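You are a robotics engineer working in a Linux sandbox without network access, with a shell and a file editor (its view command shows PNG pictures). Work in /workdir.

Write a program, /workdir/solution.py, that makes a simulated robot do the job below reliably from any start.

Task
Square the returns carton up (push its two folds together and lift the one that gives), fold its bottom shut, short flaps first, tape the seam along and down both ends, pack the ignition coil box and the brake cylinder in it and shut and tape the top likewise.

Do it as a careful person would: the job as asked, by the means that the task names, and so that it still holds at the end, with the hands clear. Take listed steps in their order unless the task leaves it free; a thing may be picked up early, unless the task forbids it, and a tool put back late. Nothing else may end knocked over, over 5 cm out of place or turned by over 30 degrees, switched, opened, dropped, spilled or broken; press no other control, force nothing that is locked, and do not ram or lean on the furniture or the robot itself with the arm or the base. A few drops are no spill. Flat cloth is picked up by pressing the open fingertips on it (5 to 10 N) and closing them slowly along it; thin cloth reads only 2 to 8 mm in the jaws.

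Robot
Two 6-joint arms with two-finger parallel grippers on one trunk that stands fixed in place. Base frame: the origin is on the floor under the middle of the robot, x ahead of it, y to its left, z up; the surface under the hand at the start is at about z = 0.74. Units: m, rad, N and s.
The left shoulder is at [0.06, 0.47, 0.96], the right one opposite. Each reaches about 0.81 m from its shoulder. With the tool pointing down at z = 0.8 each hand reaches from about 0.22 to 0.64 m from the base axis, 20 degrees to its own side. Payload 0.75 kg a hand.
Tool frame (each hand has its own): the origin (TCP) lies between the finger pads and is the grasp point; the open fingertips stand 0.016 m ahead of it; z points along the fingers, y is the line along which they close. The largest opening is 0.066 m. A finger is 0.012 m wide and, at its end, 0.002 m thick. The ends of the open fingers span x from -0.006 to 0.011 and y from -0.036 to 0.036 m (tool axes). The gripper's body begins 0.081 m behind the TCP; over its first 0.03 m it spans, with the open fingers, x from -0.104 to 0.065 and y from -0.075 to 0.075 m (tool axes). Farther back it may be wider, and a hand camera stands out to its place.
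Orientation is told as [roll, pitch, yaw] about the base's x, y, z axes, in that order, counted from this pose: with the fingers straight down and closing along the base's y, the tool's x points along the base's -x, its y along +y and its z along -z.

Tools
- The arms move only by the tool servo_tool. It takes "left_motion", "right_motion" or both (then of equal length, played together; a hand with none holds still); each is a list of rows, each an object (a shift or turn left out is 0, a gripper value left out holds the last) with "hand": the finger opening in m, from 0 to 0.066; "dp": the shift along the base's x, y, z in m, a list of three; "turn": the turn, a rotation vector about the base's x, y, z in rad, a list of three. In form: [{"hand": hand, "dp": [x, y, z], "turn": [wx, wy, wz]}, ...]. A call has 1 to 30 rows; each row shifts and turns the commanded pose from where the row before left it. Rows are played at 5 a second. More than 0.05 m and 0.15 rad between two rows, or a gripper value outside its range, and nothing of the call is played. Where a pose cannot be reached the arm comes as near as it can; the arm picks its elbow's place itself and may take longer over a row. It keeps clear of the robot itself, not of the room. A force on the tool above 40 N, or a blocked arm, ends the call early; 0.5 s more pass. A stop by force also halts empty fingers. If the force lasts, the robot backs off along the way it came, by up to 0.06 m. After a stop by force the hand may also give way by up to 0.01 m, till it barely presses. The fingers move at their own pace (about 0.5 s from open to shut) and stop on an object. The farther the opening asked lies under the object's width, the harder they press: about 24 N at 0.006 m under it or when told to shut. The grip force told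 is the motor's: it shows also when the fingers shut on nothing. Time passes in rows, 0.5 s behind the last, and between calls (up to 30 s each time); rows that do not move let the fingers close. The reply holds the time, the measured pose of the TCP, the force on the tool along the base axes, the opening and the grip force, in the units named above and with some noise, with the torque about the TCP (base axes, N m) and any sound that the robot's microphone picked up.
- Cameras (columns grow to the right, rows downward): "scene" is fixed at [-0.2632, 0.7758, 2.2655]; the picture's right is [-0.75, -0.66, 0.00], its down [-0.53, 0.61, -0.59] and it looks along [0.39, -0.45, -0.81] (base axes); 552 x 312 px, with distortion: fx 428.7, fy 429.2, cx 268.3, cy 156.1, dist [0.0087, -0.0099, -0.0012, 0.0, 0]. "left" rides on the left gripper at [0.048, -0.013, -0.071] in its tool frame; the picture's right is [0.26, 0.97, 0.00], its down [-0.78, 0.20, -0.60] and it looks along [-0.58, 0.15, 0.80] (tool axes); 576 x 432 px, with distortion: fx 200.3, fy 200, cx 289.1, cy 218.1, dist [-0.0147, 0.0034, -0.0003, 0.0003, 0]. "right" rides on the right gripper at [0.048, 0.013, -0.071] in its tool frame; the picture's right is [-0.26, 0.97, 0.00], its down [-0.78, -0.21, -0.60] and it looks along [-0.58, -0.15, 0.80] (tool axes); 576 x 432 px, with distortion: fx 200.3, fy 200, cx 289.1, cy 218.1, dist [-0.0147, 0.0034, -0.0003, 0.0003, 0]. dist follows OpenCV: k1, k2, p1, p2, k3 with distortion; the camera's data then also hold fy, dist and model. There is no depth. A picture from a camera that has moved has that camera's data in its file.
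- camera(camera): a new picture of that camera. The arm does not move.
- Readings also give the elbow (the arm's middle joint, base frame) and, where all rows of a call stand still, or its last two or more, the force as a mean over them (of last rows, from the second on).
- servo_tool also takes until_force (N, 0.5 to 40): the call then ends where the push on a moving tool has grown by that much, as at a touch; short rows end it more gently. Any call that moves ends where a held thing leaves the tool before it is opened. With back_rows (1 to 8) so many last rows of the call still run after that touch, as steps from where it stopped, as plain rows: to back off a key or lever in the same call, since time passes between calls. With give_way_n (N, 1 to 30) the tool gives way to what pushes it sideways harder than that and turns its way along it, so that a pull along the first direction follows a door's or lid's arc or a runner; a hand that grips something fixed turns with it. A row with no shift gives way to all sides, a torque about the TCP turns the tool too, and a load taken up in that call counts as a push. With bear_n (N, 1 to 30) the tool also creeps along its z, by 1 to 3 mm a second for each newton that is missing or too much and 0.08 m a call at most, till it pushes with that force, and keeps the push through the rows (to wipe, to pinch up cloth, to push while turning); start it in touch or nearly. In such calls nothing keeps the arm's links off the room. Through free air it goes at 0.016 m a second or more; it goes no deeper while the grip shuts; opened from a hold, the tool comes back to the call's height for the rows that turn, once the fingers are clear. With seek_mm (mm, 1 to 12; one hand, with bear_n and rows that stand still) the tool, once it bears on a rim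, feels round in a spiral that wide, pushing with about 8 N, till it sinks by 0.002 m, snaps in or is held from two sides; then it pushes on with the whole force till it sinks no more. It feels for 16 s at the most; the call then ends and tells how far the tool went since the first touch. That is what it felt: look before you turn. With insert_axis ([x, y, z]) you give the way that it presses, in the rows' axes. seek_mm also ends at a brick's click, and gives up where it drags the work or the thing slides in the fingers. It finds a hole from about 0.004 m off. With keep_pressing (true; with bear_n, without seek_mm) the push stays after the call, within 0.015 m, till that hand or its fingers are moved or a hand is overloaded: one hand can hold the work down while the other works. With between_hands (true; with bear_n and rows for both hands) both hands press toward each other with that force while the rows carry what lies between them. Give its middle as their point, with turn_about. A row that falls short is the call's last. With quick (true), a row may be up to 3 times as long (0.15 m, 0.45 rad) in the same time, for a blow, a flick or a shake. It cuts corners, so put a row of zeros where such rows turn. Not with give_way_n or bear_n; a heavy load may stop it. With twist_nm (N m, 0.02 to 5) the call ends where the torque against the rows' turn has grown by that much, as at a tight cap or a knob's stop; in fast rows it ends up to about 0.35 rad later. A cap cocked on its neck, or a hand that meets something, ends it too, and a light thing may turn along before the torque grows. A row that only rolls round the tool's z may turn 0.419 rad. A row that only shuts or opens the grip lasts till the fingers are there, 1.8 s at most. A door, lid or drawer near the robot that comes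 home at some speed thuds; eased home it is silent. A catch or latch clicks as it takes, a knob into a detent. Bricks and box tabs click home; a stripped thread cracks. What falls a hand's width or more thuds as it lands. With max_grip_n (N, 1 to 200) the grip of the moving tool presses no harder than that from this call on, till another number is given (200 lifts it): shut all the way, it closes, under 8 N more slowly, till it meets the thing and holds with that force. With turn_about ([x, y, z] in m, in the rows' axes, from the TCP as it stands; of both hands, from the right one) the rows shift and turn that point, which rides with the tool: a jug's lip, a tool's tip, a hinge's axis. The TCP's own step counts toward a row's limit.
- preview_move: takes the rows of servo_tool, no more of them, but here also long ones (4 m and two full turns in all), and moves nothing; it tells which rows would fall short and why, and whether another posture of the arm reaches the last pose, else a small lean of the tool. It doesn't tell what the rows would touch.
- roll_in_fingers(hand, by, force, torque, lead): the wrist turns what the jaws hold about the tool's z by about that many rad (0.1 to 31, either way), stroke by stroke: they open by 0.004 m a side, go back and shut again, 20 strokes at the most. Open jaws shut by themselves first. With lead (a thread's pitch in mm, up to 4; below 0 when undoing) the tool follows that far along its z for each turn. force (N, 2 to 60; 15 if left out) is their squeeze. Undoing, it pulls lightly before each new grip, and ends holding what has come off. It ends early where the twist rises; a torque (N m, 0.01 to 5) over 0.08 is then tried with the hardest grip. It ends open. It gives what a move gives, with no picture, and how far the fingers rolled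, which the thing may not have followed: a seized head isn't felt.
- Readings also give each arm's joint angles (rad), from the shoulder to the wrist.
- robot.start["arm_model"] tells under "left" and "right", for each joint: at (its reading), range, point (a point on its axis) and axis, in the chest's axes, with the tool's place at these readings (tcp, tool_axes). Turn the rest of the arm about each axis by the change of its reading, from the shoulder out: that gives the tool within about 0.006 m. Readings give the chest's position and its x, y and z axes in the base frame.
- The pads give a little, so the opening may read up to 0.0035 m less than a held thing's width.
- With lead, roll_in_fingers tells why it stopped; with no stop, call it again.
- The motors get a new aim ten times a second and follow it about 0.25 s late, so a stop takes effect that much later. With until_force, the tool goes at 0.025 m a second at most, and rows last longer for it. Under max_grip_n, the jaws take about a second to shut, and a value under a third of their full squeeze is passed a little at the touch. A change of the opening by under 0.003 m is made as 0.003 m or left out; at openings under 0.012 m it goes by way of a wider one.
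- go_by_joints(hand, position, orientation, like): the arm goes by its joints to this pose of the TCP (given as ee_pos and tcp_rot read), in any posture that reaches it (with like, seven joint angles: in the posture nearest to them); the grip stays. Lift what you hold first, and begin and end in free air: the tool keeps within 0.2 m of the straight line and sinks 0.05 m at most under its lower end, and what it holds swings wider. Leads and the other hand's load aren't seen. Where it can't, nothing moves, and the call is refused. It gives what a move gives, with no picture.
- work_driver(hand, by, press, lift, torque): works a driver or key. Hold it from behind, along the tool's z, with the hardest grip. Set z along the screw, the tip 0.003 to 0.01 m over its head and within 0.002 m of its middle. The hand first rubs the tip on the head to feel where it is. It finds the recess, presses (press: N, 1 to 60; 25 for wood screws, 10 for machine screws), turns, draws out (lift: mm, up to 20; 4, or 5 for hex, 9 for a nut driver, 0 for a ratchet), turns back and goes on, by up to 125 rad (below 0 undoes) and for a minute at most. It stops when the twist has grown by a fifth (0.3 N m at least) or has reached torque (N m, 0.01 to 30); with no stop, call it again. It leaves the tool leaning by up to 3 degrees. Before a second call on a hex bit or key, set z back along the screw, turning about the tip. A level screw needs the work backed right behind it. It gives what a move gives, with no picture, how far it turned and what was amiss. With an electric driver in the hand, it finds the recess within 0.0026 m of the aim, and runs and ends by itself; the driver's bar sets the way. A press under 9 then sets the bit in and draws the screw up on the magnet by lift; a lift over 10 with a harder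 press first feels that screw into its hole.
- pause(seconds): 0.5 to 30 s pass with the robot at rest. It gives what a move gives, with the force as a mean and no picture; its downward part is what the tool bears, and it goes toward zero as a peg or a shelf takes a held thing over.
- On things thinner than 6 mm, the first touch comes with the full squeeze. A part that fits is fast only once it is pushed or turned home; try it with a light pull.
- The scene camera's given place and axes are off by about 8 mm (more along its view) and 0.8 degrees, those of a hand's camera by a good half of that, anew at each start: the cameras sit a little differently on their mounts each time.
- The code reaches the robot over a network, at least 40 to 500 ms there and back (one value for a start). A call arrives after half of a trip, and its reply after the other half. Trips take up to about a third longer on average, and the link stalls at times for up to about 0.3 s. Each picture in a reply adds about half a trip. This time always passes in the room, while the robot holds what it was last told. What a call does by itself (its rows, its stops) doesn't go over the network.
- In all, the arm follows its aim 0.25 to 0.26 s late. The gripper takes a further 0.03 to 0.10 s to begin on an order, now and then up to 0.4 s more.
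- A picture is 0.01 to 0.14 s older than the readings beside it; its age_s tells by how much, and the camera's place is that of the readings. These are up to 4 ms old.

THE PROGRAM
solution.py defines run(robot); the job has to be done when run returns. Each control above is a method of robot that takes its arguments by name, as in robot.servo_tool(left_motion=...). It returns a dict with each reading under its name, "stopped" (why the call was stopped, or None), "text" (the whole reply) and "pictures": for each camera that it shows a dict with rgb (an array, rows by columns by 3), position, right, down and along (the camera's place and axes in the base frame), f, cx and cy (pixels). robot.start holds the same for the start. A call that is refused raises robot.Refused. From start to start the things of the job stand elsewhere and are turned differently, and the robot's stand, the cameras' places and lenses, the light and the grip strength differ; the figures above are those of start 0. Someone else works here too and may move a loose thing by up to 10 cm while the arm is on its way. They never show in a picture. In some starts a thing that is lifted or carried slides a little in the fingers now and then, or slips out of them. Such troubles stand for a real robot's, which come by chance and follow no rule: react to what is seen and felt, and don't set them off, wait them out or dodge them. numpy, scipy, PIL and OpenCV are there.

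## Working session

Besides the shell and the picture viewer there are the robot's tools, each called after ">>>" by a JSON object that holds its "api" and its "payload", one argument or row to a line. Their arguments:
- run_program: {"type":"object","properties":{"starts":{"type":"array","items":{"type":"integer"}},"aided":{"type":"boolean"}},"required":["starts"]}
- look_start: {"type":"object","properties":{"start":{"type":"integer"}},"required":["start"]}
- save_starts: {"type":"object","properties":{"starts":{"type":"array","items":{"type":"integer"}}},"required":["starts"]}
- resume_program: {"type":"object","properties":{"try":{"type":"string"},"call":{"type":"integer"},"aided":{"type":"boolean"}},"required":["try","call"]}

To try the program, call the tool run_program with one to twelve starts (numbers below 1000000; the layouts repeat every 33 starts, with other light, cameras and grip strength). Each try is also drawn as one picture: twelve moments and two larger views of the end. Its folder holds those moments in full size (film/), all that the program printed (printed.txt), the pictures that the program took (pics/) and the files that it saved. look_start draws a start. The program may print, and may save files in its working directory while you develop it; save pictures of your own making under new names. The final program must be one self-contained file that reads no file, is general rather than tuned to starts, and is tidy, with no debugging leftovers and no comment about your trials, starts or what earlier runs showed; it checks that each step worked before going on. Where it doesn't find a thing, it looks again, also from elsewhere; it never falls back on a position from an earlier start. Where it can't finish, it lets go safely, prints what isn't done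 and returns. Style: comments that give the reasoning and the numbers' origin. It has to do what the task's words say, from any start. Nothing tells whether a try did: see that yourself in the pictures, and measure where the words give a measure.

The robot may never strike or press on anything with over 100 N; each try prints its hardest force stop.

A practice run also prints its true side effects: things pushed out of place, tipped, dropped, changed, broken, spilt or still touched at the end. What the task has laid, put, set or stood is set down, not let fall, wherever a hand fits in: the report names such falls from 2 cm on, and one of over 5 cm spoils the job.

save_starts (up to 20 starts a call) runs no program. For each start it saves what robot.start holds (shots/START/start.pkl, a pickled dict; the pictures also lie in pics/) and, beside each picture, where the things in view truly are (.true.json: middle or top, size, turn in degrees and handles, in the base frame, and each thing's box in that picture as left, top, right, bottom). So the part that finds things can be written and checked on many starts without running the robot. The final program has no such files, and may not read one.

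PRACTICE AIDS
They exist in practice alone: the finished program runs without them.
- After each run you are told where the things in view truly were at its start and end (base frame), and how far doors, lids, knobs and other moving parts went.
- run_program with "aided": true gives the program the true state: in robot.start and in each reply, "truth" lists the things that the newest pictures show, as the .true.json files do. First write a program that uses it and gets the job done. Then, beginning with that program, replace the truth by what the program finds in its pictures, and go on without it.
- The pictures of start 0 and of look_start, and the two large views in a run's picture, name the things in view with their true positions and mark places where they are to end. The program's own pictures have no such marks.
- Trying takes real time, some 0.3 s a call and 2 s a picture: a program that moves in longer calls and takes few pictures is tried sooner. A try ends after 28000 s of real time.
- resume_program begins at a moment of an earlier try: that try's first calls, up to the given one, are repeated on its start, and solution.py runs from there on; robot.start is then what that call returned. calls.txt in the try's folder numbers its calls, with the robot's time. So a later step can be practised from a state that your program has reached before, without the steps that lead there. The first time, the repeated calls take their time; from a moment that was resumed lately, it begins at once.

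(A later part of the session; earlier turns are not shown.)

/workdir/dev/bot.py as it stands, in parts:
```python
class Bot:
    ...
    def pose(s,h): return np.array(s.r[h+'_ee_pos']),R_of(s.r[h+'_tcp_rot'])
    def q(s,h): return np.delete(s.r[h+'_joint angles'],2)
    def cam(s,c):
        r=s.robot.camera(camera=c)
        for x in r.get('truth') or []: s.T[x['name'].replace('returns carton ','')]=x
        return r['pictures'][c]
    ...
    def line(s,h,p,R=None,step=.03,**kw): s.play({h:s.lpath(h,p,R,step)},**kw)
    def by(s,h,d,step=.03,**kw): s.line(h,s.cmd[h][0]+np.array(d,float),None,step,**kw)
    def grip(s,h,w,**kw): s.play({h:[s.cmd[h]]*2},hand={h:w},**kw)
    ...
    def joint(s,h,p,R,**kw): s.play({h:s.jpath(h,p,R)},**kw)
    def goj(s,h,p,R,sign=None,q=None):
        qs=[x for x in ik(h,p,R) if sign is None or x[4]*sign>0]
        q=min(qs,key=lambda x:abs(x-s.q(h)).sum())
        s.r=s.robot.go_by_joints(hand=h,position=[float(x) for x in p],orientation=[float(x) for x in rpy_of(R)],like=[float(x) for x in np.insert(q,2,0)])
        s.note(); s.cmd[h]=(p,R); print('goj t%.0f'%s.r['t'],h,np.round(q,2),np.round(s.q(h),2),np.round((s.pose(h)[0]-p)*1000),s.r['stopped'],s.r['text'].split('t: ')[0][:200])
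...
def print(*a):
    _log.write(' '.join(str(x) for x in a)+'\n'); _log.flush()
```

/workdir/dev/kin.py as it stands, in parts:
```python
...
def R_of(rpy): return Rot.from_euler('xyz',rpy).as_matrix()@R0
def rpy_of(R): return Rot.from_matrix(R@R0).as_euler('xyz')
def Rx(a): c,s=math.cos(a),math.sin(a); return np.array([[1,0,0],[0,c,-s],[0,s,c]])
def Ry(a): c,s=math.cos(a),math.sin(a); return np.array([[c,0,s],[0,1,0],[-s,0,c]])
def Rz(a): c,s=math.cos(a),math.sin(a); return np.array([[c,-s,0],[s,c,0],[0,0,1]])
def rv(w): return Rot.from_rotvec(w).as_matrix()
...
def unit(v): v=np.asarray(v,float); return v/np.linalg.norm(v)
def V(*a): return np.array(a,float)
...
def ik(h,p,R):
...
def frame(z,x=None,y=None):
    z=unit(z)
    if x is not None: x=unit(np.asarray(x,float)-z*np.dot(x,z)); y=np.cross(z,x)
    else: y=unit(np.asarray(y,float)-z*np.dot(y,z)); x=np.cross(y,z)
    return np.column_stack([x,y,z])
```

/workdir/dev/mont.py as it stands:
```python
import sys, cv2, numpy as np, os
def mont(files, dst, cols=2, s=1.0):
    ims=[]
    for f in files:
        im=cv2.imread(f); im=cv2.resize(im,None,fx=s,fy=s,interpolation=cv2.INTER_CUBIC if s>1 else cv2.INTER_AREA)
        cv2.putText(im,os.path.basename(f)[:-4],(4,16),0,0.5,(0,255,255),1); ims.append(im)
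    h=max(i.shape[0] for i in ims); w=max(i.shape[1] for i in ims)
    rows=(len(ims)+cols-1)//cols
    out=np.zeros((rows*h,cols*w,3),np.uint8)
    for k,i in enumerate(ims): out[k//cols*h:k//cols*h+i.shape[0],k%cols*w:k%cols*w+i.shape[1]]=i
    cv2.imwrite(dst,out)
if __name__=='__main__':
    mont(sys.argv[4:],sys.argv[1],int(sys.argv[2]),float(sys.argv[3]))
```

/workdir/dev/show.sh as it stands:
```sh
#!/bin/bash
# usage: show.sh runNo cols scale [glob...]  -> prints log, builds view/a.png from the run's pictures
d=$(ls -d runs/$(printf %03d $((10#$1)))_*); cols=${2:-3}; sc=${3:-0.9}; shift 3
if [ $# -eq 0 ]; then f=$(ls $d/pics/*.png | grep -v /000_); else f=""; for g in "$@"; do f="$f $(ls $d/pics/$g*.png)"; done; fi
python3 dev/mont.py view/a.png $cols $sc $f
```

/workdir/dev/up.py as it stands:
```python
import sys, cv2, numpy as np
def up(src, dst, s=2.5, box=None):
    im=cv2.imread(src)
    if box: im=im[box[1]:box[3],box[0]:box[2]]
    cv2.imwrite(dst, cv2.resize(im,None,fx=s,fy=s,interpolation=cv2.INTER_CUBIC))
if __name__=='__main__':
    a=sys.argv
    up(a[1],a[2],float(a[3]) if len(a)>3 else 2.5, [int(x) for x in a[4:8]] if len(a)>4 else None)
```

>>> {"api": "resume_program", "payload": {
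  "try": "016_start0",
  "call": 32,
  "aided": true
}}

```text
start 0: the program ran to its end; ended at 74 s after 25 calls; force stops 0; side effects: returns left is still touched; returns gun is still touched; picture: runs/017_start0/film.png
truly, at the start (base frame, m): returns carton middle [0.352, -0.065, 0.742], turned -90.0 degrees; ignition coil box middle [0.461, 0.373, 0.767], turned -166.0 degrees; returns carton inside top [0.307, -0.065, 0.828], turned -90.0 degrees; brake cylinder middle [0.409, 0.245, 0.763], turned 80.0 degrees; returns carton left wall middle [0.352, -0.03, 0.749], turned to 2.0 degrees (shut 90.0, open 0.0); returns carton left bottom flap middle [0.262, -0.03, 0.749], turned to 0.0 degrees (shut 90.0, open 0.0); returns carton front bottom flap middle [0.258, -0.065, 0.742], turned to 0.0 degrees (shut 90.0, open 0.0); returns carton left top flap middle [0.442, -0.03, 0.749], turned to 0.0 degrees (shut 90.0, open 0.0); returns carton front top flap middle [0.446, -0.065, 0.742], turned to 0.0 degrees (shut 90.0, open 0.0); returns carton back wall middle [0.352, -0.235, 0.752], turned to 178.0 degrees (shut 90.0, open 0.0); returns carton back bottom flap middle [0.258, -0.235, 0.752], turned to 0.0 degrees (shut 90.0, open 0.0); returns carton back top flap middle [0.446, -0.235, 0.752], turned to 0.0 degrees (shut 90.0, open 0.0); carton leaflet middle [0.682, -0.15, 0.873], turned -90.0 degrees
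truly, at the end (base frame, m): returns carton middle [0.353, -0.066, 0.742], turned -90.0 degrees; ignition coil box middle [0.461, 0.373, 0.767], turned -166.0 degrees; returns carton inside top [0.308, -0.066, 0.828], turned -90.0 degrees; brake cylinder middle [0.409, 0.245, 0.763], turned 80.0 degrees; returns carton left wall middle [0.353, -0.031, 0.749], turned to 2.0 degrees (shut 90.0, open 0.0); returns carton left top flap middle [0.443, -0.031, 0.749], turned to 0.0 degrees (shut 90.0, open 0.0); returns carton left bottom flap middle [0.263, -0.031, 0.749], turned to 0.0 degrees (shut 90.0, open 0.0); returns carton front top flap middle [0.446, -0.066, 0.742], turned to 0.0 degrees (shut 90.0, open 0.0); red tape gun middle [0.366, -0.203, 0.943], turned 84.0 degrees; returns carton front bottom flap middle [0.259, -0.066, 0.742], turned to 0.0 degrees (shut 90.0, open 0.0); returns carton back wall middle [0.352, -0.236, 0.752], turned to 178.0 degrees (shut 90.0, open 0.0); returns carton back top flap middle [0.446, -0.236, 0.752], turned to 0.0 degrees (shut 90.0, open 0.0); returns carton back bottom flap middle [0.259, -0.236, 0.752], turned to 0.0 degrees (shut 90.0, open 0.0); carton leaflet middle [0.682, -0.15, 0.873], turned -90.0 degrees
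truly, parts that move: returns carton left wall turns from 90 (shut) to 0 (open) degrees: 2 at the start, 2 to 2 on the way, 2 at the end; returns carton left bottom flap turns from 90 (shut) to 0 (open) degrees: 0 at the start, 0 to 0 on the way, 0 at the end; returns carton front bottom flap turns from 90 (shut) to 0 (open) degrees: 0 at the start, 0 to 0 on the way, 0 at the end; returns carton left top flap turns from 90 (shut) to 0 (open) degrees: 0 at the start, 0 to 0 on the way, 0 at the end; returns carton front top flap turns from 90 (shut) to 0 (open) degrees: 0 at the start, 0 to 0 on the way, 0 at the end; returns carton back wall turns from 90 (shut) to 0 (open) degrees: 178 at the start, 178 to 178 on the way, 178 at the end; returns carton back bottom flap turns from 90 (shut) to 0 (open) degrees: 0 at the start, 0 to 0 on the way, 0 at the end; returns carton back top flap turns from 90 (shut) to 0 (open) degrees: 0 at the start, 0 to 0 on the way, 0 at the end
```

```bash
cd /workdir && cut -c1-200 runs/017_start0/log.txt | grep -v -e '^left_' -e '^chest' -e 'joint' -e elbow; dev/show.sh 17 3 0.9
```

```text
t52 r [ 0.358 -0.25   1.087] e[-3  0  7] F[-7 -4 -9] w0.022
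t53 r [ 0.362 -0.246  1.083] e[2 4 3] F[8 6 0] w0.022
   gun H [ 0.0003 -0.0028  0.002 ] alpha 20.4 inpl 1.6 23.8 0.0218 [0.85, 1.151] 
t54 r [ 0.36  -0.246  1.083] e[0 4 3] F[7 6 0] w0.022
   gun H [ 0.001  -0.0027  0.0026] alpha 11.3 inpl 2.0 23.7 0.0221 [0.848, 1.152] 
t55 r [ 0.36  -0.246  1.083] e[0 5 3] F[ 6  6 -1] w0.022
   gun H [ 0.0012 -0.0024  0.0027] alpha 6.7 inpl 1.7 23.9 0.0218 [0.851, 1.15] 
t57 r [ 0.358 -0.25   1.088] e[-2  0  8] F[-6 -4 -9] w0.022
   gun H [ 0.0025 -0.0027  0.0033] alpha 2.0 inpl 2.6 24.3 0.0218 [0.835, 1.151] 
t58 r [ 0.36  -0.219  1.033] e[0 1 3] F[ 9  4 -2] w0.022
   gun H [ 0.0051 -0.0043  0.0008] alpha 2.9 inpl 2.2 24.2 0.0218 [0.799, 1.128] 
STOP stopped in row 18 (right hand): the force on the tool changed by as much as was asked; the commanded pose now lies on the row's line, as far along as the tool got
t63 r [ 0.358 -0.219  0.978] e[0 0 0] F[-2 -1 -2] w0.022
   gun H [ 0.0063 -0.0036  0.0013] alpha 3.9 inpl 2.2 24.2 0.0218 [0.747, 1.075] 
t: 62.6
right_ee_pos: [0.3578, -0.2189, 0.9781]
right_tcp_rot: [-0.548, 0.024, -3.128]
right_contact_force: [-2.1, -1.2, -1.5]
right_torque: [0.3, -0.25, -0.17]
right_width: 0.0218
right_grasp_force: 24.2
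stopped in row 18 (right hand): the force on the tool changed by as much as was asked; the commanded pose now lies on the row's line, as far along as the tool got
t64 r [ 0.358 -0.219  0.978] e[0 0 3] F[-2 -1  0] w0.022
t65 r [ 0.36  -0.235  0.977] e[3 4 2] F[6 3 2] w0.022
   gun H [ 0.0068 -0.0037  0.0014] alpha 3.8 inpl 2.8 24.1 0.0218 [0.747, 1.074] 
t66 r [ 0.359 -0.253  0.978] e[1 6 3] F[ 6  4 -1] w0.022
   gun H [ 0.0069 -0.0033  0.0019] alpha 3.7 inpl 3.2 23.8 0.0218 [0.748, 1.075] 
t67 r [ 0.359 -0.253  0.978] e[ 1 26  3] F[ 7  4 -1] w0.022
   gun H [ 0.007  -0.0039  0.0012] alpha 3.7 inpl 2.7 24.2 0.0218 [0.748, 1.075] 
t68 r [ 0.359 -0.261  0.978] e[ 1 38  3] F[7 2 1] w0.022
   gun H [ 0.0062 -0.0034  0.0014] alpha 4.1 inpl 2.7 23.9 0.0218 [0.748, 1.075] 
t70 r [ 0.358 -0.267  0.979] e[ 0 52  4] F[ 6  3 -1] w0.022
   gun H [ 0.0072 -0.004   0.0014] alpha 3.9 inpl 3.2 24.5 0.0218 [0.748, 1.075] 
t: 69.6
right_ee_pos: [0.3578, -0.2671, 0.9791]
right_tcp_rot: [-0.534, 0.007, 3.138]
right_contact_force: [6.1, 3.3, -0.6]
right_torque: [0.2, -0.1, -0.08]
right_width: 0.0218
right_grasp_force: 24.5
t71 r [ 0.353 -0.271  0.983] e[-5 48 -7] F[ 1  1 -8] w0.022
   gun H [ 0.0067 -0.0035  0.0016] alpha 4.1 inpl 2.6 24.3 0.0218 [0.748, 1.077] 
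t72 r [ 0.353 -0.271  0.998] e[-5 48 -7] F[  1   0 -10] w0.022
   gun H [ 0.0057 -0.0047  0.0015] alpha 4.2 inpl 1.9 25.0 0.0218 [0.764, 1.092] 
t74 r [ 0.355 -0.27   1.013] e[-3 49 -7] F[ 2  0 -9] w0.022
   gun H [ 0.0054 -0.0045  0.0011] alpha 4.1 inpl 1.9 23.8 0.0218 [0.778, 1.107] 
```

View /workdir/view/a.png

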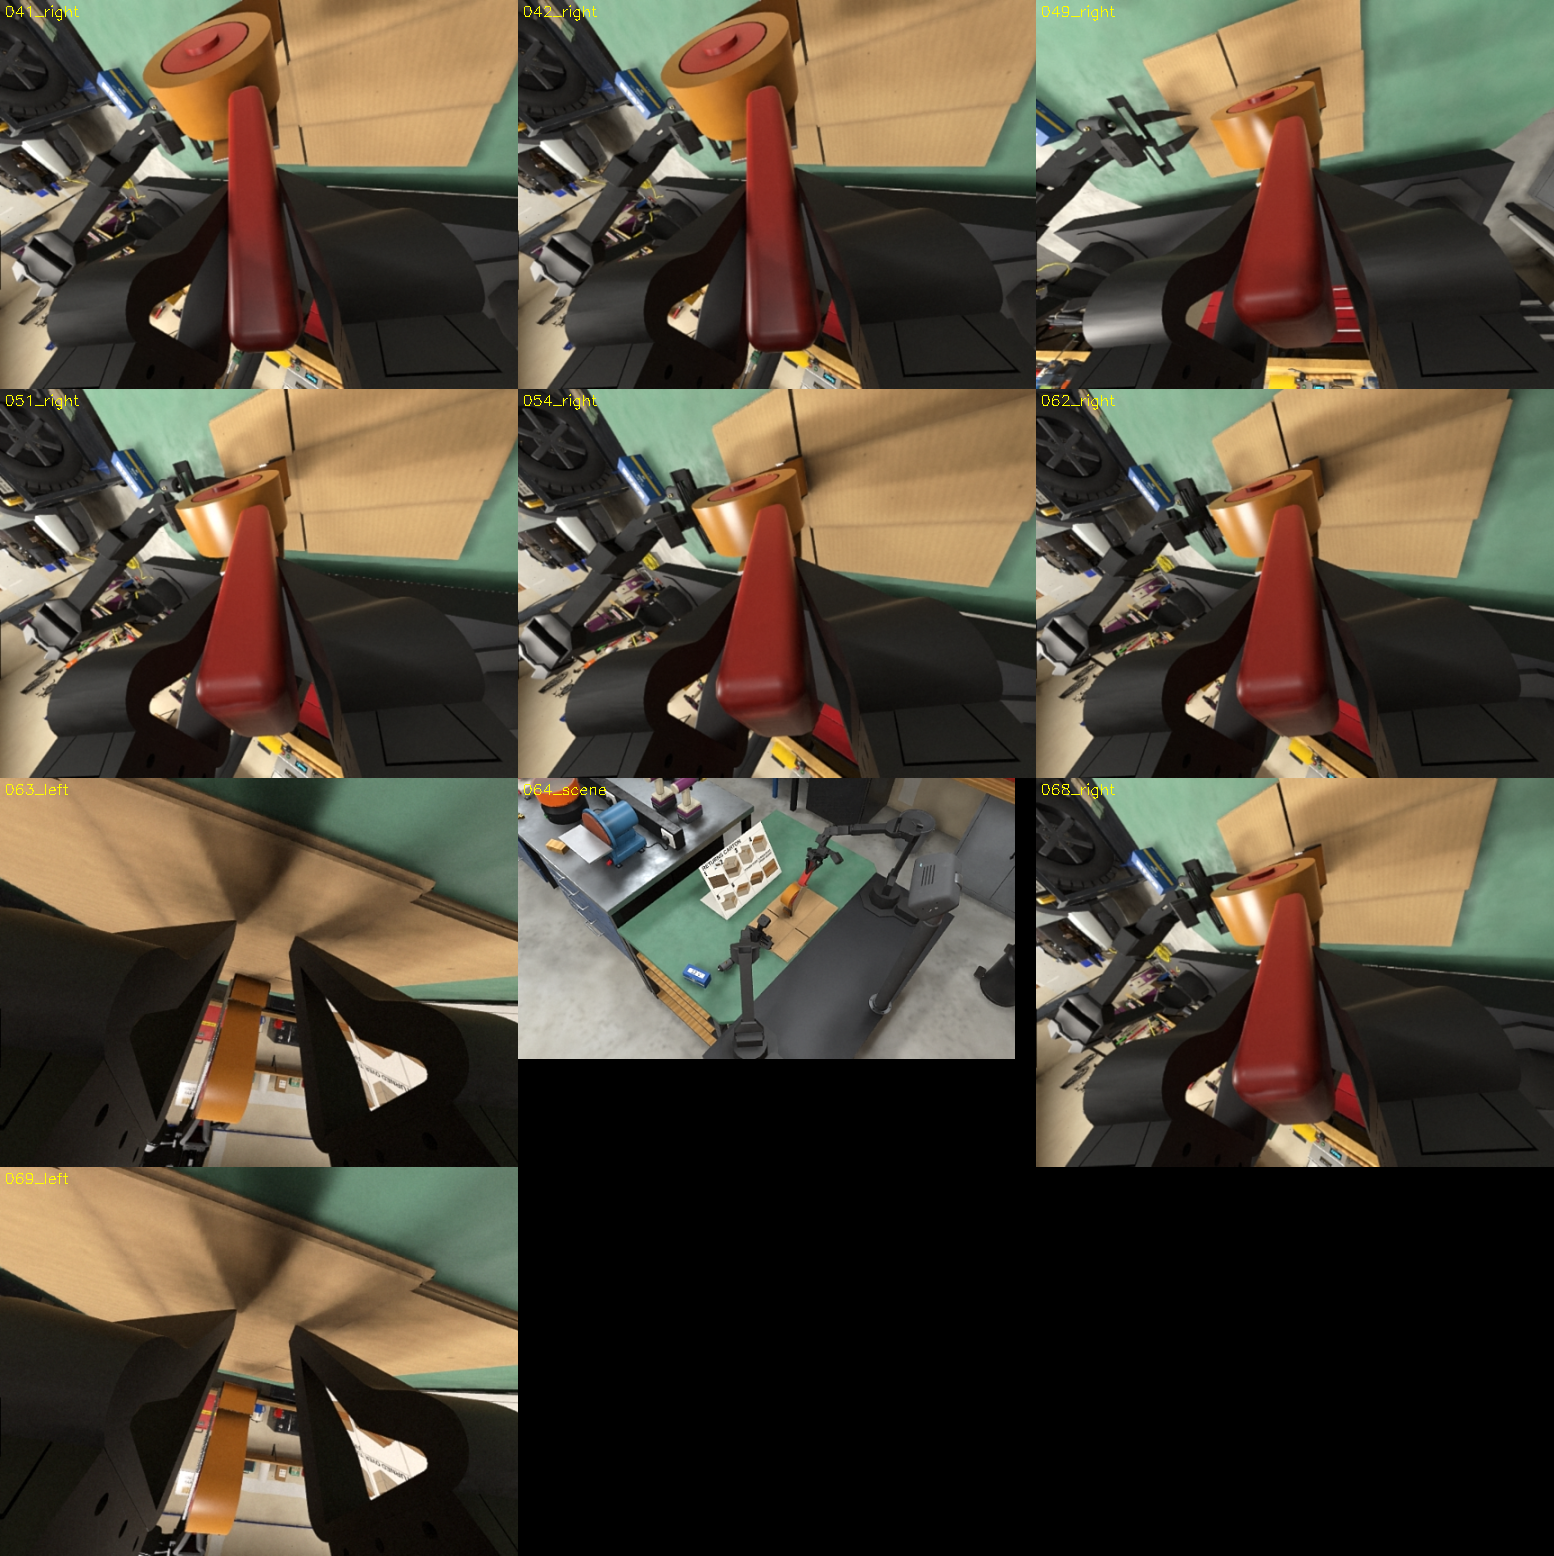

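```bash
cd /workdir && grep 'right_joint' runs/017_start0/log.txt; python3 dev/up.py runs/017_start0/pics/063_left.png view/m0.png 4 180 170 380 400; python3 dev/up.py runs/017_start0/pics/069_left.png view/m1.png 4 180 170 380 400;python3 dev/up.py runs/017_start0/pics/068_right.png view/m2.png 4 180 0 380 230; python3 dev/mont.py view/a.png 3 0.7 view/m0.png view/m1.png view/m2.png
```

```text
right_joint angles: [0.463, -0.028, 0.0, 1.984, 0.583, 0.99, -2.981]
right_joint angles: [0.33, -0.082, 0.0, 2.037, 0.578, 1.066, -3.067]
```

View /workdir/view/a.png

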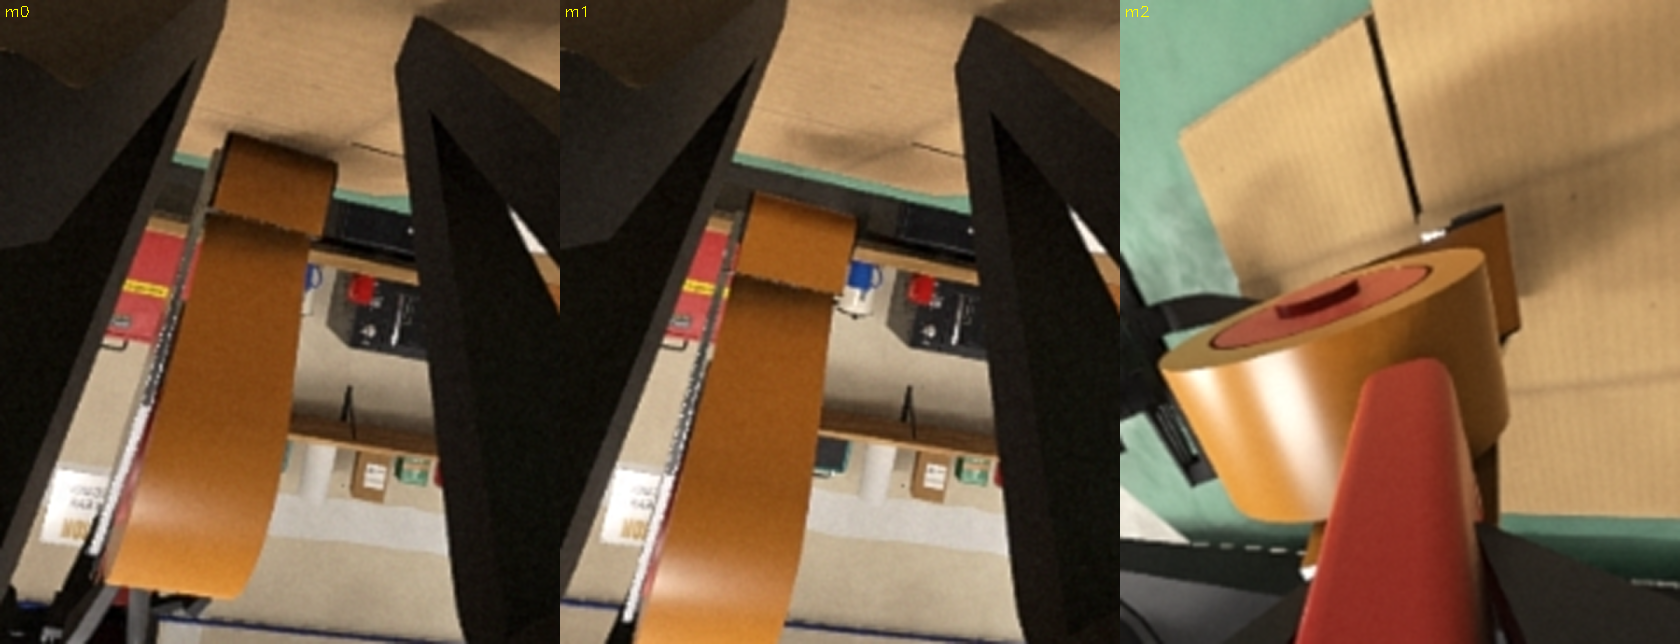

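```bash
cd /workdir && cat runs/017_start0/calls.txt | tail -27 | head -12; cat > dev/t10.py <<'E'
TIP=.016
def gun(b,pr=True):
    g=b.T['red tape gun']; p,R=b.pose(Rr); c=np.array(g['centre']); h=np.array(g['handles'][0])
    d=R.T@unit(c-h); al=math.atan2(d[0],d[2])
    if pr: print('   gun','H',R.T@(h-p),'alpha %.1f'%np.degrees(al),'inpl %.1f'%np.degrees(abs(np.arcsin(d[1]))-.1808),g['foot_top_z'],b.r['right_torque'],b.r['text'].split('right_grasp_force')[1].split('chest')[0][60:] if 'sound' in b.r['text'] or 'hear' in b.r['text'] else '')
    return unit(c-h)
def run(robot):
    b=Bot(robot); b.verbose=False; R=R_of([0,0,np.pi]); Y=Rz(np.radians(20))
    b.cam(Rr); m=Y@V(0,-1,0); s=Y@V(1,0,0)
    R1=Y@Rx(np.radians(30))@R
    b.line(Rr,V(.38,-.21,1.02),R1); 
    for i in range(2):
        d=gun(b); print(d@s); b.line(Rr,b.cmd[Rr][0],rv(m*-np.arcsin(d@s))@b.cmd[Rr][1])
    d=gun(b); print(d@s,b.q(Rr))
    b.by(Rr,(0,0,-.08),step=.004,until_force=12); gun(b); b.cam(L)
    b.by(Rr,(0,0,-.005)); robot.pause(seconds=2)
    for i in range(5):
        b.by(Rr,m*.02,step=.005); gun(b)
    print(b.r['text']); b.cam(Rr); b.cam(L); b.cam('scene')
    for i in range(3):
        b.by(Rr,(0,0,.015),step=.005); gun(b)
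    b.cam(Rr); b.cam(L)
E
cat dev/kin.py dev/bot.py dev/t10.py > solution.py
```

```text
31 50.8 s camera
32 50.9 s camera
33 51.0 s camera
34 52.5 s servo_tool
35 53.4 s servo_tool
36 54.4 s servo_tool
37 55.2 s servo_tool
38 56.6 s servo_tool
39 56.6 s camera
40 58.3 s servo_tool
41 58.3 s camera
42 62.6 s servo_tool
```

>>> {"api": "resume_program", "payload": {
  "try": "017_start0",
  "call": 41,
  "aided": true
}}

```text
start 0: the program ran to its end; ended at 80 s after 21 calls; force stops 0; side effects: returns left is still touched; returns gun is still touched; picture: runs/018_start0/film.png
truly, at the start (base frame, m): returns carton middle [0.352, -0.065, 0.742], turned -90.0 degrees; ignition coil box middle [0.461, 0.373, 0.767], turned -166.0 degrees; returns carton inside top [0.307, -0.065, 0.828], turned -90.0 degrees; brake cylinder middle [0.409, 0.245, 0.763], turned 80.0 degrees; returns carton left wall middle [0.352, -0.03, 0.749], turned to 2.0 degrees (shut 90.0, open 0.0); returns carton left bottom flap middle [0.262, -0.03, 0.749], turned to 0.0 degrees (shut 90.0, open 0.0); returns carton front bottom flap middle [0.258, -0.065, 0.742], turned to 0.0 degrees (shut 90.0, open 0.0); returns carton left top flap middle [0.442, -0.03, 0.749], turned to 0.0 degrees (shut 90.0, open 0.0); returns carton front top flap middle [0.446, -0.065, 0.742], turned to 0.0 degrees (shut 90.0, open 0.0); returns carton back wall middle [0.352, -0.235, 0.752], turned to 178.0 degrees (shut 90.0, open 0.0); returns carton back bottom flap middle [0.258, -0.235, 0.752], turned to 0.0 degrees (shut 90.0, open 0.0); returns carton back top flap middle [0.446, -0.235, 0.752], turned to 0.0 degrees (shut 90.0, open 0.0); carton leaflet middle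 [0.682, -0.15, 0.873], turned -90.0 degrees
truly, at the end (base frame, m): returns carton middle [0.353, -0.066, 0.742], turned -90.0 degrees; ignition coil box middle [0.461, 0.373, 0.767], turned -166.0 degrees; returns carton inside top [0.308, -0.066, 0.828], turned -90.0 degrees; brake cylinder middle [0.409, 0.245, 0.763], turned 80.0 degrees; returns carton left wall middle [0.353, -0.031, 0.749], turned to 2.0 degrees (shut 90.0, open 0.0); returns carton left top flap middle [0.443, -0.031, 0.749], turned to 0.0 degrees (shut 90.0, open 0.0); returns carton left bottom flap middle [0.263, -0.031, 0.749], turned to 0.0 degrees (shut 90.0, open 0.0); returns carton front top flap middle [0.447, -0.066, 0.742], turned to 0.0 degrees (shut 90.0, open 0.0); red tape gun middle [0.364, -0.183, 0.939], turned 118.0 degrees; returns carton front bottom flap middle [0.259, -0.066, 0.742], turned to 0.0 degrees (shut 90.0, open 0.0); returns carton back wall middle [0.352, -0.236, 0.752], turned to 178.0 degrees (shut 90.0, open 0.0); returns carton back top flap middle [0.446, -0.236, 0.752], turned to 0.0 degrees (shut 90.0, open 0.0); returns carton back bottom flap middle [0.259, -0.236, 0.752], turned to 0.0 degrees (shut 90.0, open 0.0); carton leaflet middle [0.682, -0.15, 0.873], turned -90.0 degrees
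truly, parts that move: returns carton left wall turns from 90 (shut) to 0 (open) degrees: 2 at the start, 2 to 2 on the way, 2 at the end; returns carton left bottom flap turns from 90 (shut) to 0 (open) degrees: 0 at the start, 0 to 0 on the way, 0 at the end; returns carton front bottom flap turns from 90 (shut) to 0 (open) degrees: 0 at the start, 0 to 0 on the way, 0 at the end; returns carton left top flap turns from 90 (shut) to 0 (open) degrees: 0 at the start, 0 to 0 on the way, 0 at the end; returns carton front top flap turns from 90 (shut) to 0 (open) degrees: 0 at the start, 0 to 0 on the way, 0 at the end; returns carton back wall turns from 90 (shut) to 0 (open) degrees: 178 at the start, 178 to 178 on the way, 178 at the end; returns carton back bottom flap turns from 90 (shut) to 0 (open) degrees: 0 at the start, 0 to 0 on the way, 0 at the end; returns carton back top flap turns from 90 (shut) to 0 (open) degrees: 0 at the start, 0 to 0 on the way, 0 at the end
```

```bash
cd /workdir && cut -c1-200 runs/018_start0/log.txt | grep -v -e '^left_' -e '^chest' -e 'joint' -e elbow; dev/show.sh 18 3 0.9
```

```text
t60 r [ 0.37  -0.214  1.029] e[-11  -4   9] F[-7 -3 -8] w0.022
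   gun H [ 0.0056 -0.0037  0.0019] alpha 3.7 inpl 2.1 [0.795, 1.124] [-0.41, -0.24, -0.11] 
0.1534934291238383
t61 r [ 0.369 -0.213  1.03 ] e[-11  -3  10] F[-7 -3 -7] w0.022
   gun H [ 0.0053 -0.0046  0.0023] alpha 2.7 inpl 1.8 [0.793, 1.124] [-0.27, -0.23, -0.07] 
0.02161943464860021
t62 r [ 0.37  -0.213  1.03 ] e[-10  -3  10] F[-8 -4 -7] w0.022
   gun H [ 0.0043 -0.0046  0.0025] alpha 3.4 inpl 1.8 [0.792, 1.124] [-0.15, -0.22, -0.12] 
0.018166600444977348 [ 0.436  0.138  1.592  0.539  1.468 -2.957]
STOP stopped in row 18 (right hand): the force on the tool changed by as much as was asked; the commanded pose now lies on the row's line, as far along as the tool got
t66 r [ 0.371 -0.21   0.979] e[0 0 0] F[-5 -3 -3] w0.022
   gun H [ 0.0055 -0.0046  0.0021] alpha 2.7 inpl 3.5 [0.747, 1.076] [0.22, -0.2, -0.18] 
t66 r [ 0.371 -0.21   0.979] e[0 0 5] F[0 0 3] w0.022
t70 r [ 0.372 -0.216  0.98 ] e[-5 13  5] F[-4  0  0] w0.022
   gun H [ 0.0058 -0.0045  0.0024] alpha 2.7 inpl 3.1 [0.747, 1.076] [0.6, -0.07, -0.16] 
t72 r [ 0.375 -0.223  0.98 ] e[-10  24   6] F[-4 -1  0] w0.022
   gun H [ 0.0057 -0.0044  0.0025] alpha 2.3 inpl 3.7 [0.747, 1.076] [0.62, 0.0, -0.13] 
t73 r [ 0.378 -0.229  0.981] e[-14  37   7] F[-6 -2  0] w0.022
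   gun H [ 0.0058 -0.0039  0.0033] alpha 2.0 inpl 4.5 [0.747, 1.077] [0.57, 0.03, -0.05] 
t74 r [ 0.38  -0.234  0.981] e[-18  51   7] F[-4  1  0] w0.022
   gun H [ 0.0056 -0.0035  0.003 ] alpha 2.4 inpl 4.6 [0.747, 1.077] [0.62, 0.03, -0.1] 
t75 r [ 0.382 -0.241  0.981] e[-23  63   7] F[-3  0  0] w0.022
   gun H [ 0.0052 -0.0035  0.0024] alpha 2.5 inpl 4.4 [0.747, 1.077] [0.59, 0.01, -0.19] 
t: 75.2
right_ee_pos: [0.3818, -0.2411, 0.9813]
right_tcp_rot: [-0.508, -0.183, -2.949]
right_contact_force: [-3.1, 0.2, -0.1]
right_torque: [0.59, 0.01, -0.19]
right_width: 0.0218
right_grasp_force: 23.9
t77 r [ 0.382 -0.246  0.987] e[-23  58  -3] F[-1  0 -8] w0.022
   gun H [ 0.0053 -0.0041  0.0028] alpha 2.5 inpl 2.4 [0.747, 1.08] [-0.14, -0.23, -0.09] 
t78 r [ 0.383 -0.246  0.998] e[-22  58  -6] F[-1  1 -9] w0.022
   gun H [ 0.005  -0.0035  0.0031] alpha 2.2 inpl 2.3 [0.757, 1.091] [-0.2, -0.26, -0.09] 
t80 r [ 0.384 -0.246  1.012] e[-20  58  -7] F[  0   1 -10] w0.022
   gun H [ 0.0049 -0.0039  0.0034] alpha 1.5 inpl 2.2 [0.772, 1.105] [-0.19, -0.27, -0.09] 
```

View /workdir/view/a.png

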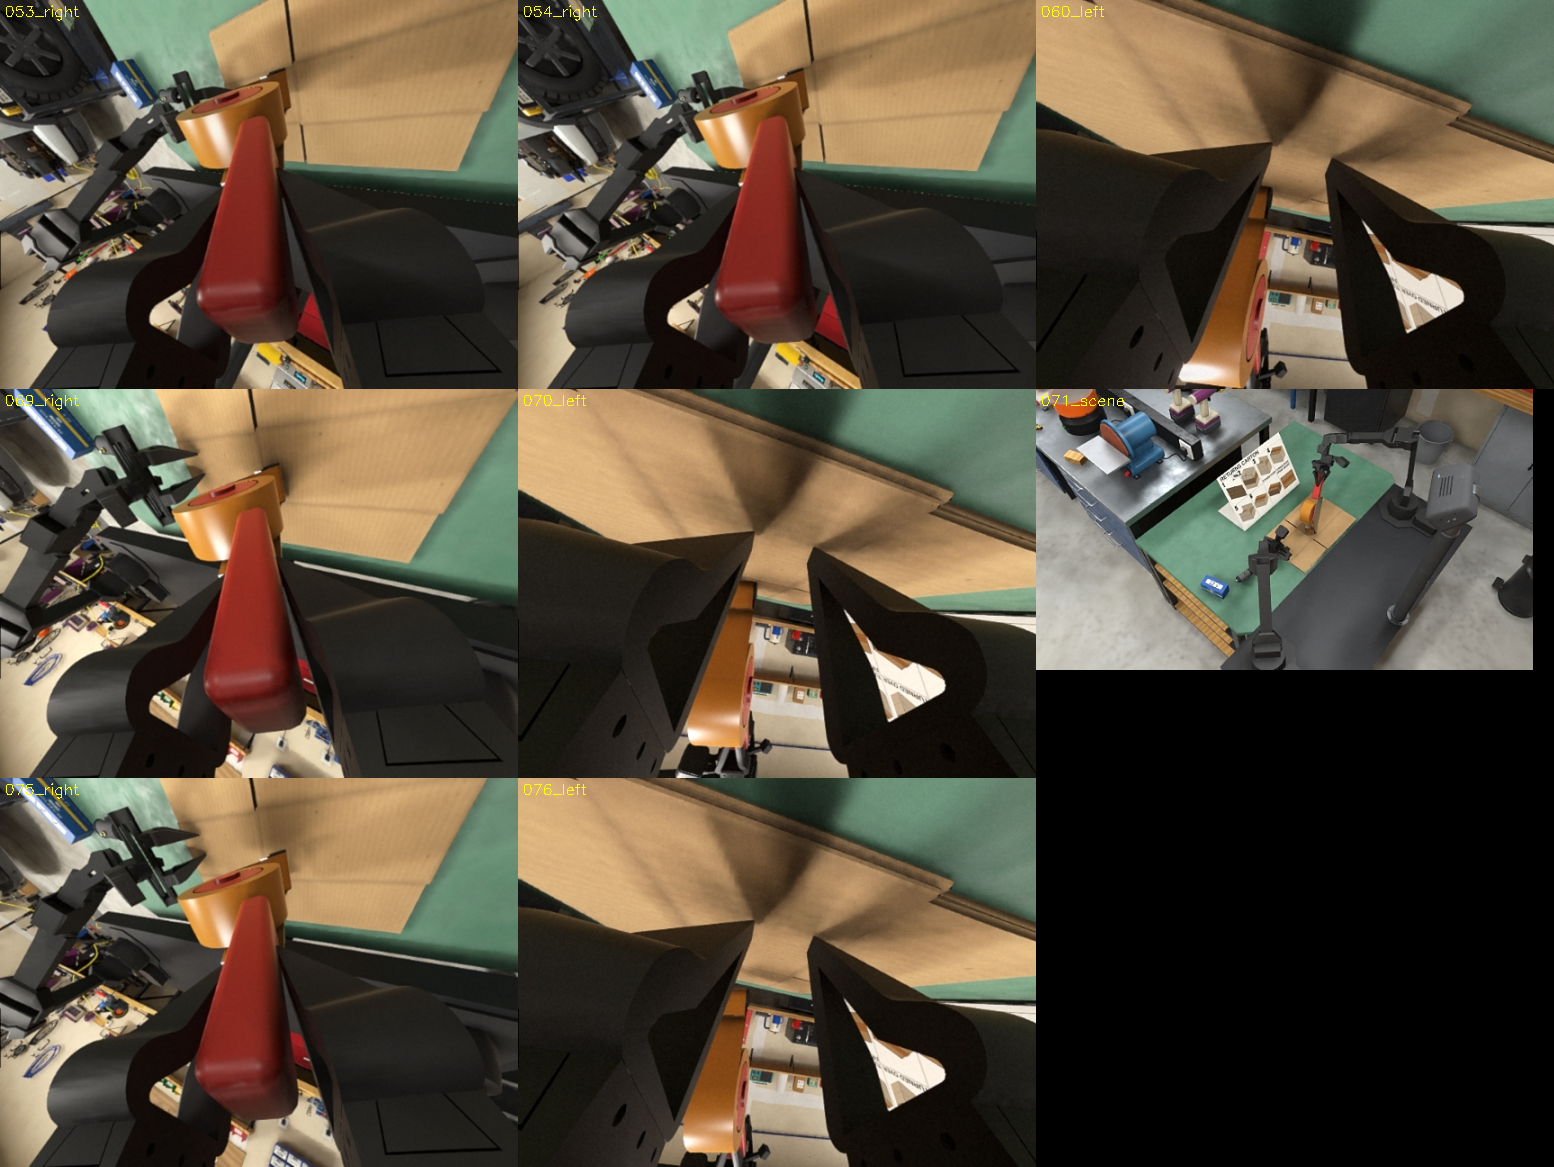

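```bash
cd /workdir && cat > dev/gunlib.py <<'E'
TIP=.016
Z=V(0,0,1)
def gun(b,pr=True):
    g=b.T['red tape gun']; p,R=b.pose(Rr); c=np.array(g['centre']); h=np.array(g['handles'][0])
    d=R.T@unit(c-h); al=math.atan2(d[0],d[2])
    t=b.r['text']; ex=[l for l in t.split('\n') if not (l.startswith(('left_','right_','chest','t: ','stopped')))]
    if pr: print('   gun','H',np.round(R.T@(h-p),3),'alpha %.1f'%np.degrees(al),'inpl %.1f'%np.degrees(abs(np.arcsin(d[1]))-.1808),g['foot_top_z'],b.r['right_torque'],np.round(b.q(Rr),1),ex)
    return unit(c-h)
def gpose(c,m,th,lat=0):
    th=np.radians(th); gx=-(np.cos(th)*m+np.sin(th)*Z); gy=-np.sin(th)*m+np.cos(th)*Z
    R=rv(m*lat)@frame(gx,y=-gy)
    return c-R@V(.004,.035,.234),R
E
cat > dev/t11.py <<'E'
def run(robot):
    b=Bot(robot); b.verbose=False; R=R_of([0,0,np.pi])
    b.cam(Rr); m=V(-.6,-.8,0); s=np.cross(Z,m)
    for a in [1.5,2,2.5,2.8]: b.line(Rr,V(.36,-.28,1.08),R_of([0,0,np.pi*a]))
    gun(b)
    c=V(.43,-.10,.80); b.line(Rr,*gpose(c,m,60)); gun(b); b.line(Rr,*gpose(c,m,30))
    d=gun(b); print(d@s); b.cam(Rr)
    b.by(Rr,(0,0,-.08),step=.004,until_force=8); d=gun(b); print(d@s); b.cam(L); b.cam(Rr)
    b.by(Rr,(0,0,-.005)); robot.pause(seconds=2)
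    for i in range(5):
        b.by(Rr,m*.025,step=.005); gun(b)
    b.cam(Rr); b.cam(L); b.cam('scene')
    for i in range(3):
        b.by(Rr,(0,0,.015),step=.005); gun(b)
    b.cam(Rr); b.cam(L)
E
cat dev/kin.py dev/bot.py dev/gunlib.py dev/t11.py > solution.py
python3 - <<'E'
import sys; sys.path.insert(0,'dev')
exec(open('dev/kin.py').read()); Rr='right'; exec(open('dev/gunlib.py').read())
m=V(-.6,-.8,0)
for c in [V(.43,-.1,.8),V(.43,-.1,.77)+m*.125]:
  for th in (60,30): p,R=gpose(c,m,th); print(p.round(3),rpy_of(R).round(2),[q.round(2) for q in ik('right',p,R)])
for a in [1,1.5,2,2.5,2.8]: print([q.round(2) for q in ik('right',V(.36,-.28,1.08),R_of([0,0,np.pi*a]))])
E
```

```text
[ 0.375 -0.167  1.02 ] [-0.52  0.    2.5 ] [array([ 0.72, -0.04,  1.85,  0.14,  0.83, -1.85]), array([ 0.72, -0.04,  1.85, -3.  , -0.83,  1.29])]
[ 0.316 -0.246  0.947] [-1.05  0.    2.5 ] [array([ 0.51, -0.3 ,  2.68,  2.15,  0.43,  2.3 ]), array([ 0.51, -0.3 ,  2.68, -0.99, -0.43, -0.84])]
[ 0.3   -0.267  0.99 ] [-0.52  0.    2.5 ] [array([ 0.6 , -0.42,  2.31,  0.23,  0.76, -2.03]), array([ 0.6 , -0.42,  2.31, -2.91, -0.76,  1.11])]
[ 0.241 -0.346  0.917] [-1.05  0.    2.5 ] [array([-0.18, -0.61,  3.02,  1.51,  0.89,  2.45]), array([-0.18, -0.61,  3.02, -1.63, -0.89, -0.69])]
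[array([ 0.56, -0.01,  1.52,  0.  ,  1.63, -2.58])]
[array([ 0.56, -0.01,  1.52,  0.  ,  1.63,  2.14])]
[array([ 0.56, -0.01,  1.52,  0.  ,  1.63,  0.56])]
[array([ 0.56, -0.01,  1.52,  0.  ,  1.63, -1.01])]
[array([ 0.56, -0.01,  1.52,  0.  ,  1.63, -1.95])]
```

```bash
cd /workdir && cat >> dev/gunlib.py <<'E'
def gpose0(c,m,th,lat=0):
    th=np.radians(th); gx=-(np.cos(th)*m+np.sin(th)*Z); gy=-np.sin(th)*m+np.cos(th)*Z
    R=rv(m*lat)@frame(gx,y=gy)
    return c-R@V(0,-.035,.234),R
E
cat > dev/t11.py <<'E'
def run(robot):
    b=Bot(robot); b.verbose=False
    H=V(.472,-.642,.769); R=R_of([0,0,0])
    b.goj(Rr,H+V(0,0,.12),R,1); b.grip(Rr,.05); b.cam(Rr); gun(b)
    b.by(Rr,(0,0,-.08)); b.by(Rr,(0,0,-.06),step=.004,until_force=7); z=b.pose(Rr)[0][2]
    b.by(Rr,(0,0,.022)); b.grip(Rr,0); b.grip(Rr,0); gun(b)
    b.by(Rr,(0.03,0,.32),step=.012); gun(b)
    b.line(Rr,V(.40,-.35,1.08),R); b.line(Rr,V(.40,-.35,1.08),Ry(-np.radians(24))@R); gun(b); b.line(Rr,V(.40,-.35,1.08),R); gun(b); b.cam(Rr)
    b.joint(L,V(.36,.02,.85),frame(V(0,-1,-1),x=V(0,1,-1)),hand={L:.05})
    b.by(L,(0,0,-.06)); b.by(L,(0,0,-.06),step=.004,until_force=7); b.by(L,(0,0,-.006))
    m=V(0,-1,0); s=np.cross(Z,m)
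    c=V(.36,-.14,.80); b.line(Rr,*gpose0(c,m,60)); gun(b); b.line(Rr,*gpose0(c,m,30))
    d=gun(b); print(d@s); b.cam(Rr)
    b.by(Rr,(0,0,-.08),step=.004,until_force=8); d=gun(b); print(d@s); b.cam(L); b.cam(Rr)
    b.by(Rr,(0,0,-.005)); robot.pause(seconds=2)
    for i in range(5):
        b.by(Rr,m*.025,step=.005); gun(b)
    b.cam(Rr); b.cam(L); b.cam('scene')
    for i in range(3):
        b.by(Rr,(0,0,.015),step=.005); gun(b)
    b.cam(Rr); b.cam(L)
E
cat dev/kin.py dev/bot.py dev/gunlib.py dev/t11.py > solution.py
python3 - <<'E'
import sys; sys.path.insert(0,'dev')
exec(open('dev/kin.py').read()); Rr='right'; exec(open('dev/gunlib.py').read())
m=V(0,-1,0)
for c in [V(.36,-.14,.8),V(.36,-.14,.77)+m*.125]:
  for th in (60,30): p,R=gpose0(c,m,th); print(p.round(3),rpy_of(R).round(2),[q.round(2) for q in ik('right',p,R)])
E
```

```text
[ 0.36  -0.227  1.02 ] [0.52 0.   0.  ] [array([ 0.45, -0.06,  1.87,  0.52,  1.15,  0.27]), array([ 0.45, -0.06,  1.87, -2.62, -1.15, -2.87])]
[ 0.36  -0.325  0.947] [1.05 0.   0.  ] [array([-0.09,  0.08,  2.25,  1.12,  1.28, -0.72]), array([-0.09,  0.08,  2.25, -2.02, -1.28,  2.42])]
[ 0.36  -0.352  0.99 ] [0.52 0.   0.  ] [array([ 0.06, -0.14,  2.05,  0.56,  1.24, -0.13]), array([ 0.06, -0.14,  2.05, -2.59, -1.24,  3.01])]
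[ 0.36  -0.45   0.917] [1.05 0.   0.  ] [array([-0.47,  0.25,  2.14,  0.89,  1.48, -0.91]), array([-0.47,  0.25,  2.14, -2.26, -1.48,  2.23])]
```

>>> {"api": "run_program", "payload": {
  "starts": [0],
  "aided": true
}}

```text
start 0: the program ran to its end; ended at 57 s after 38 calls; force stops 0; side effects: returns left is still touched; returns gun is still touched; picture: runs/019_start0/film.png
truly, at the start (base frame, m): returns carton middle [0.352, -0.065, 0.742], turned -90.0 degrees; ignition coil box middle [0.461, 0.373, 0.767], turned -166.0 degrees; returns carton inside top [0.307, -0.065, 0.828], turned -90.0 degrees; brake cylinder middle [0.409, 0.245, 0.763], turned 80.0 degrees; returns carton left wall middle [0.352, -0.03, 0.749], turned to 2.0 degrees (shut 90.0, open 0.0); returns carton left bottom flap middle [0.262, -0.03, 0.749], turned to 0.0 degrees (shut 90.0, open 0.0); returns carton front bottom flap middle [0.258, -0.065, 0.742], turned to 0.0 degrees (shut 90.0, open 0.0); returns carton left top flap middle [0.442, -0.03, 0.749], turned to 0.0 degrees (shut 90.0, open 0.0); returns carton front top flap middle [0.446, -0.065, 0.742], turned to 0.0 degrees (shut 90.0, open 0.0); returns carton back wall middle [0.352, -0.235, 0.752], turned to 178.0 degrees (shut 90.0, open 0.0); returns carton back bottom flap middle [0.258, -0.235, 0.752], turned to 0.0 degrees (shut 90.0, open 0.0); returns carton back top flap middle [0.446, -0.235, 0.752], turned to 0.0 degrees (shut 90.0, open 0.0); carton leaflet middle [0.682, -0.15, 0.873], turned -90.0 degrees
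truly, at the end (base frame, m): returns carton middle [0.353, -0.067, 0.742], turned -90.0 degrees; ignition coil box middle [0.461, 0.373, 0.767], turned -166.0 degrees; returns carton inside top [0.309, -0.066, 0.828], turned -90.0 degrees; brake cylinder middle [0.409, 0.245, 0.763], turned 80.0 degrees; returns carton left wall middle [0.353, -0.032, 0.749], turned to 2.0 degrees (shut 90.0, open 0.0); returns carton left top flap middle [0.443, -0.032, 0.749], turned to 0.0 degrees (shut 90.0, open 0.0); returns carton left bottom flap middle [0.263, -0.031, 0.749], turned to 0.0 degrees (shut 90.0, open 0.0); returns carton front top flap middle [0.447, -0.067, 0.742], turned to 0.0 degrees (shut 90.0, open 0.0); red tape gun middle [0.367, -0.348, 0.882], turned 94.0 degrees; returns carton front bottom flap middle [0.259, -0.066, 0.742], turned to 0.0 degrees (shut 90.0, open 0.0); returns carton right wall middle [0.352, -0.272, 0.745], turned to 2.0 degrees (shut 90.0, open 0.0); returns carton back wall middle [0.352, -0.237, 0.752], turned to 178.0 degrees (shut 90.0, open 0.0); returns carton right top flap middle [0.442, -0.272, 0.745], turned to -0.0 degrees (shut 90.0, open 0.0); returns carton back top flap middle [0.446, -0.237, 0.752], turned to 0.0 degrees (shut 90.0, open 0.0); returns carton right bottom flap middle [0.262, -0.271, 0.745], turned to -0.0 degrees (shut 90.0, open 0.0); returns carton back bottom flap middle [0.258, -0.236, 0.752], turned to 0.0 degrees (shut 90.0, open 0.0)
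truly, parts that move: returns carton left wall turns from 90 (shut) to 0 (open) degrees: 2 at the start, 2 to 2 on the way, 2 at the end; returns carton left bottom flap turns from 90 (shut) to 0 (open) degrees: 0 at the start, 0 to 0 on the way, 0 at the end; returns carton front bottom flap turns from 90 (shut) to 0 (open) degrees: 0 at the start, 0 to 0 on the way, 0 at the end; returns carton left top flap turns from 90 (shut) to 0 (open) degrees: 0 at the start, 0 to 0 on the way, 0 at the end; returns carton front top flap turns from 90 (shut) to 0 (open) degrees: 0 at the start, 0 to 0 on the way, 0 at the end; returns carton back wall turns from 90 (shut) to 0 (open) degrees: 178 at the start, 178 to 178 on the way, 178 at the end; returns carton back bottom flap turns from 90 (shut) to 0 (open) degrees: 0 at the start, 0 to 0 on the way, 0 at the end; returns carton back top flap turns from 90 (shut) to 0 (open) degrees: 0 at the start, 0 to 0 on the way, 0 at the end
```

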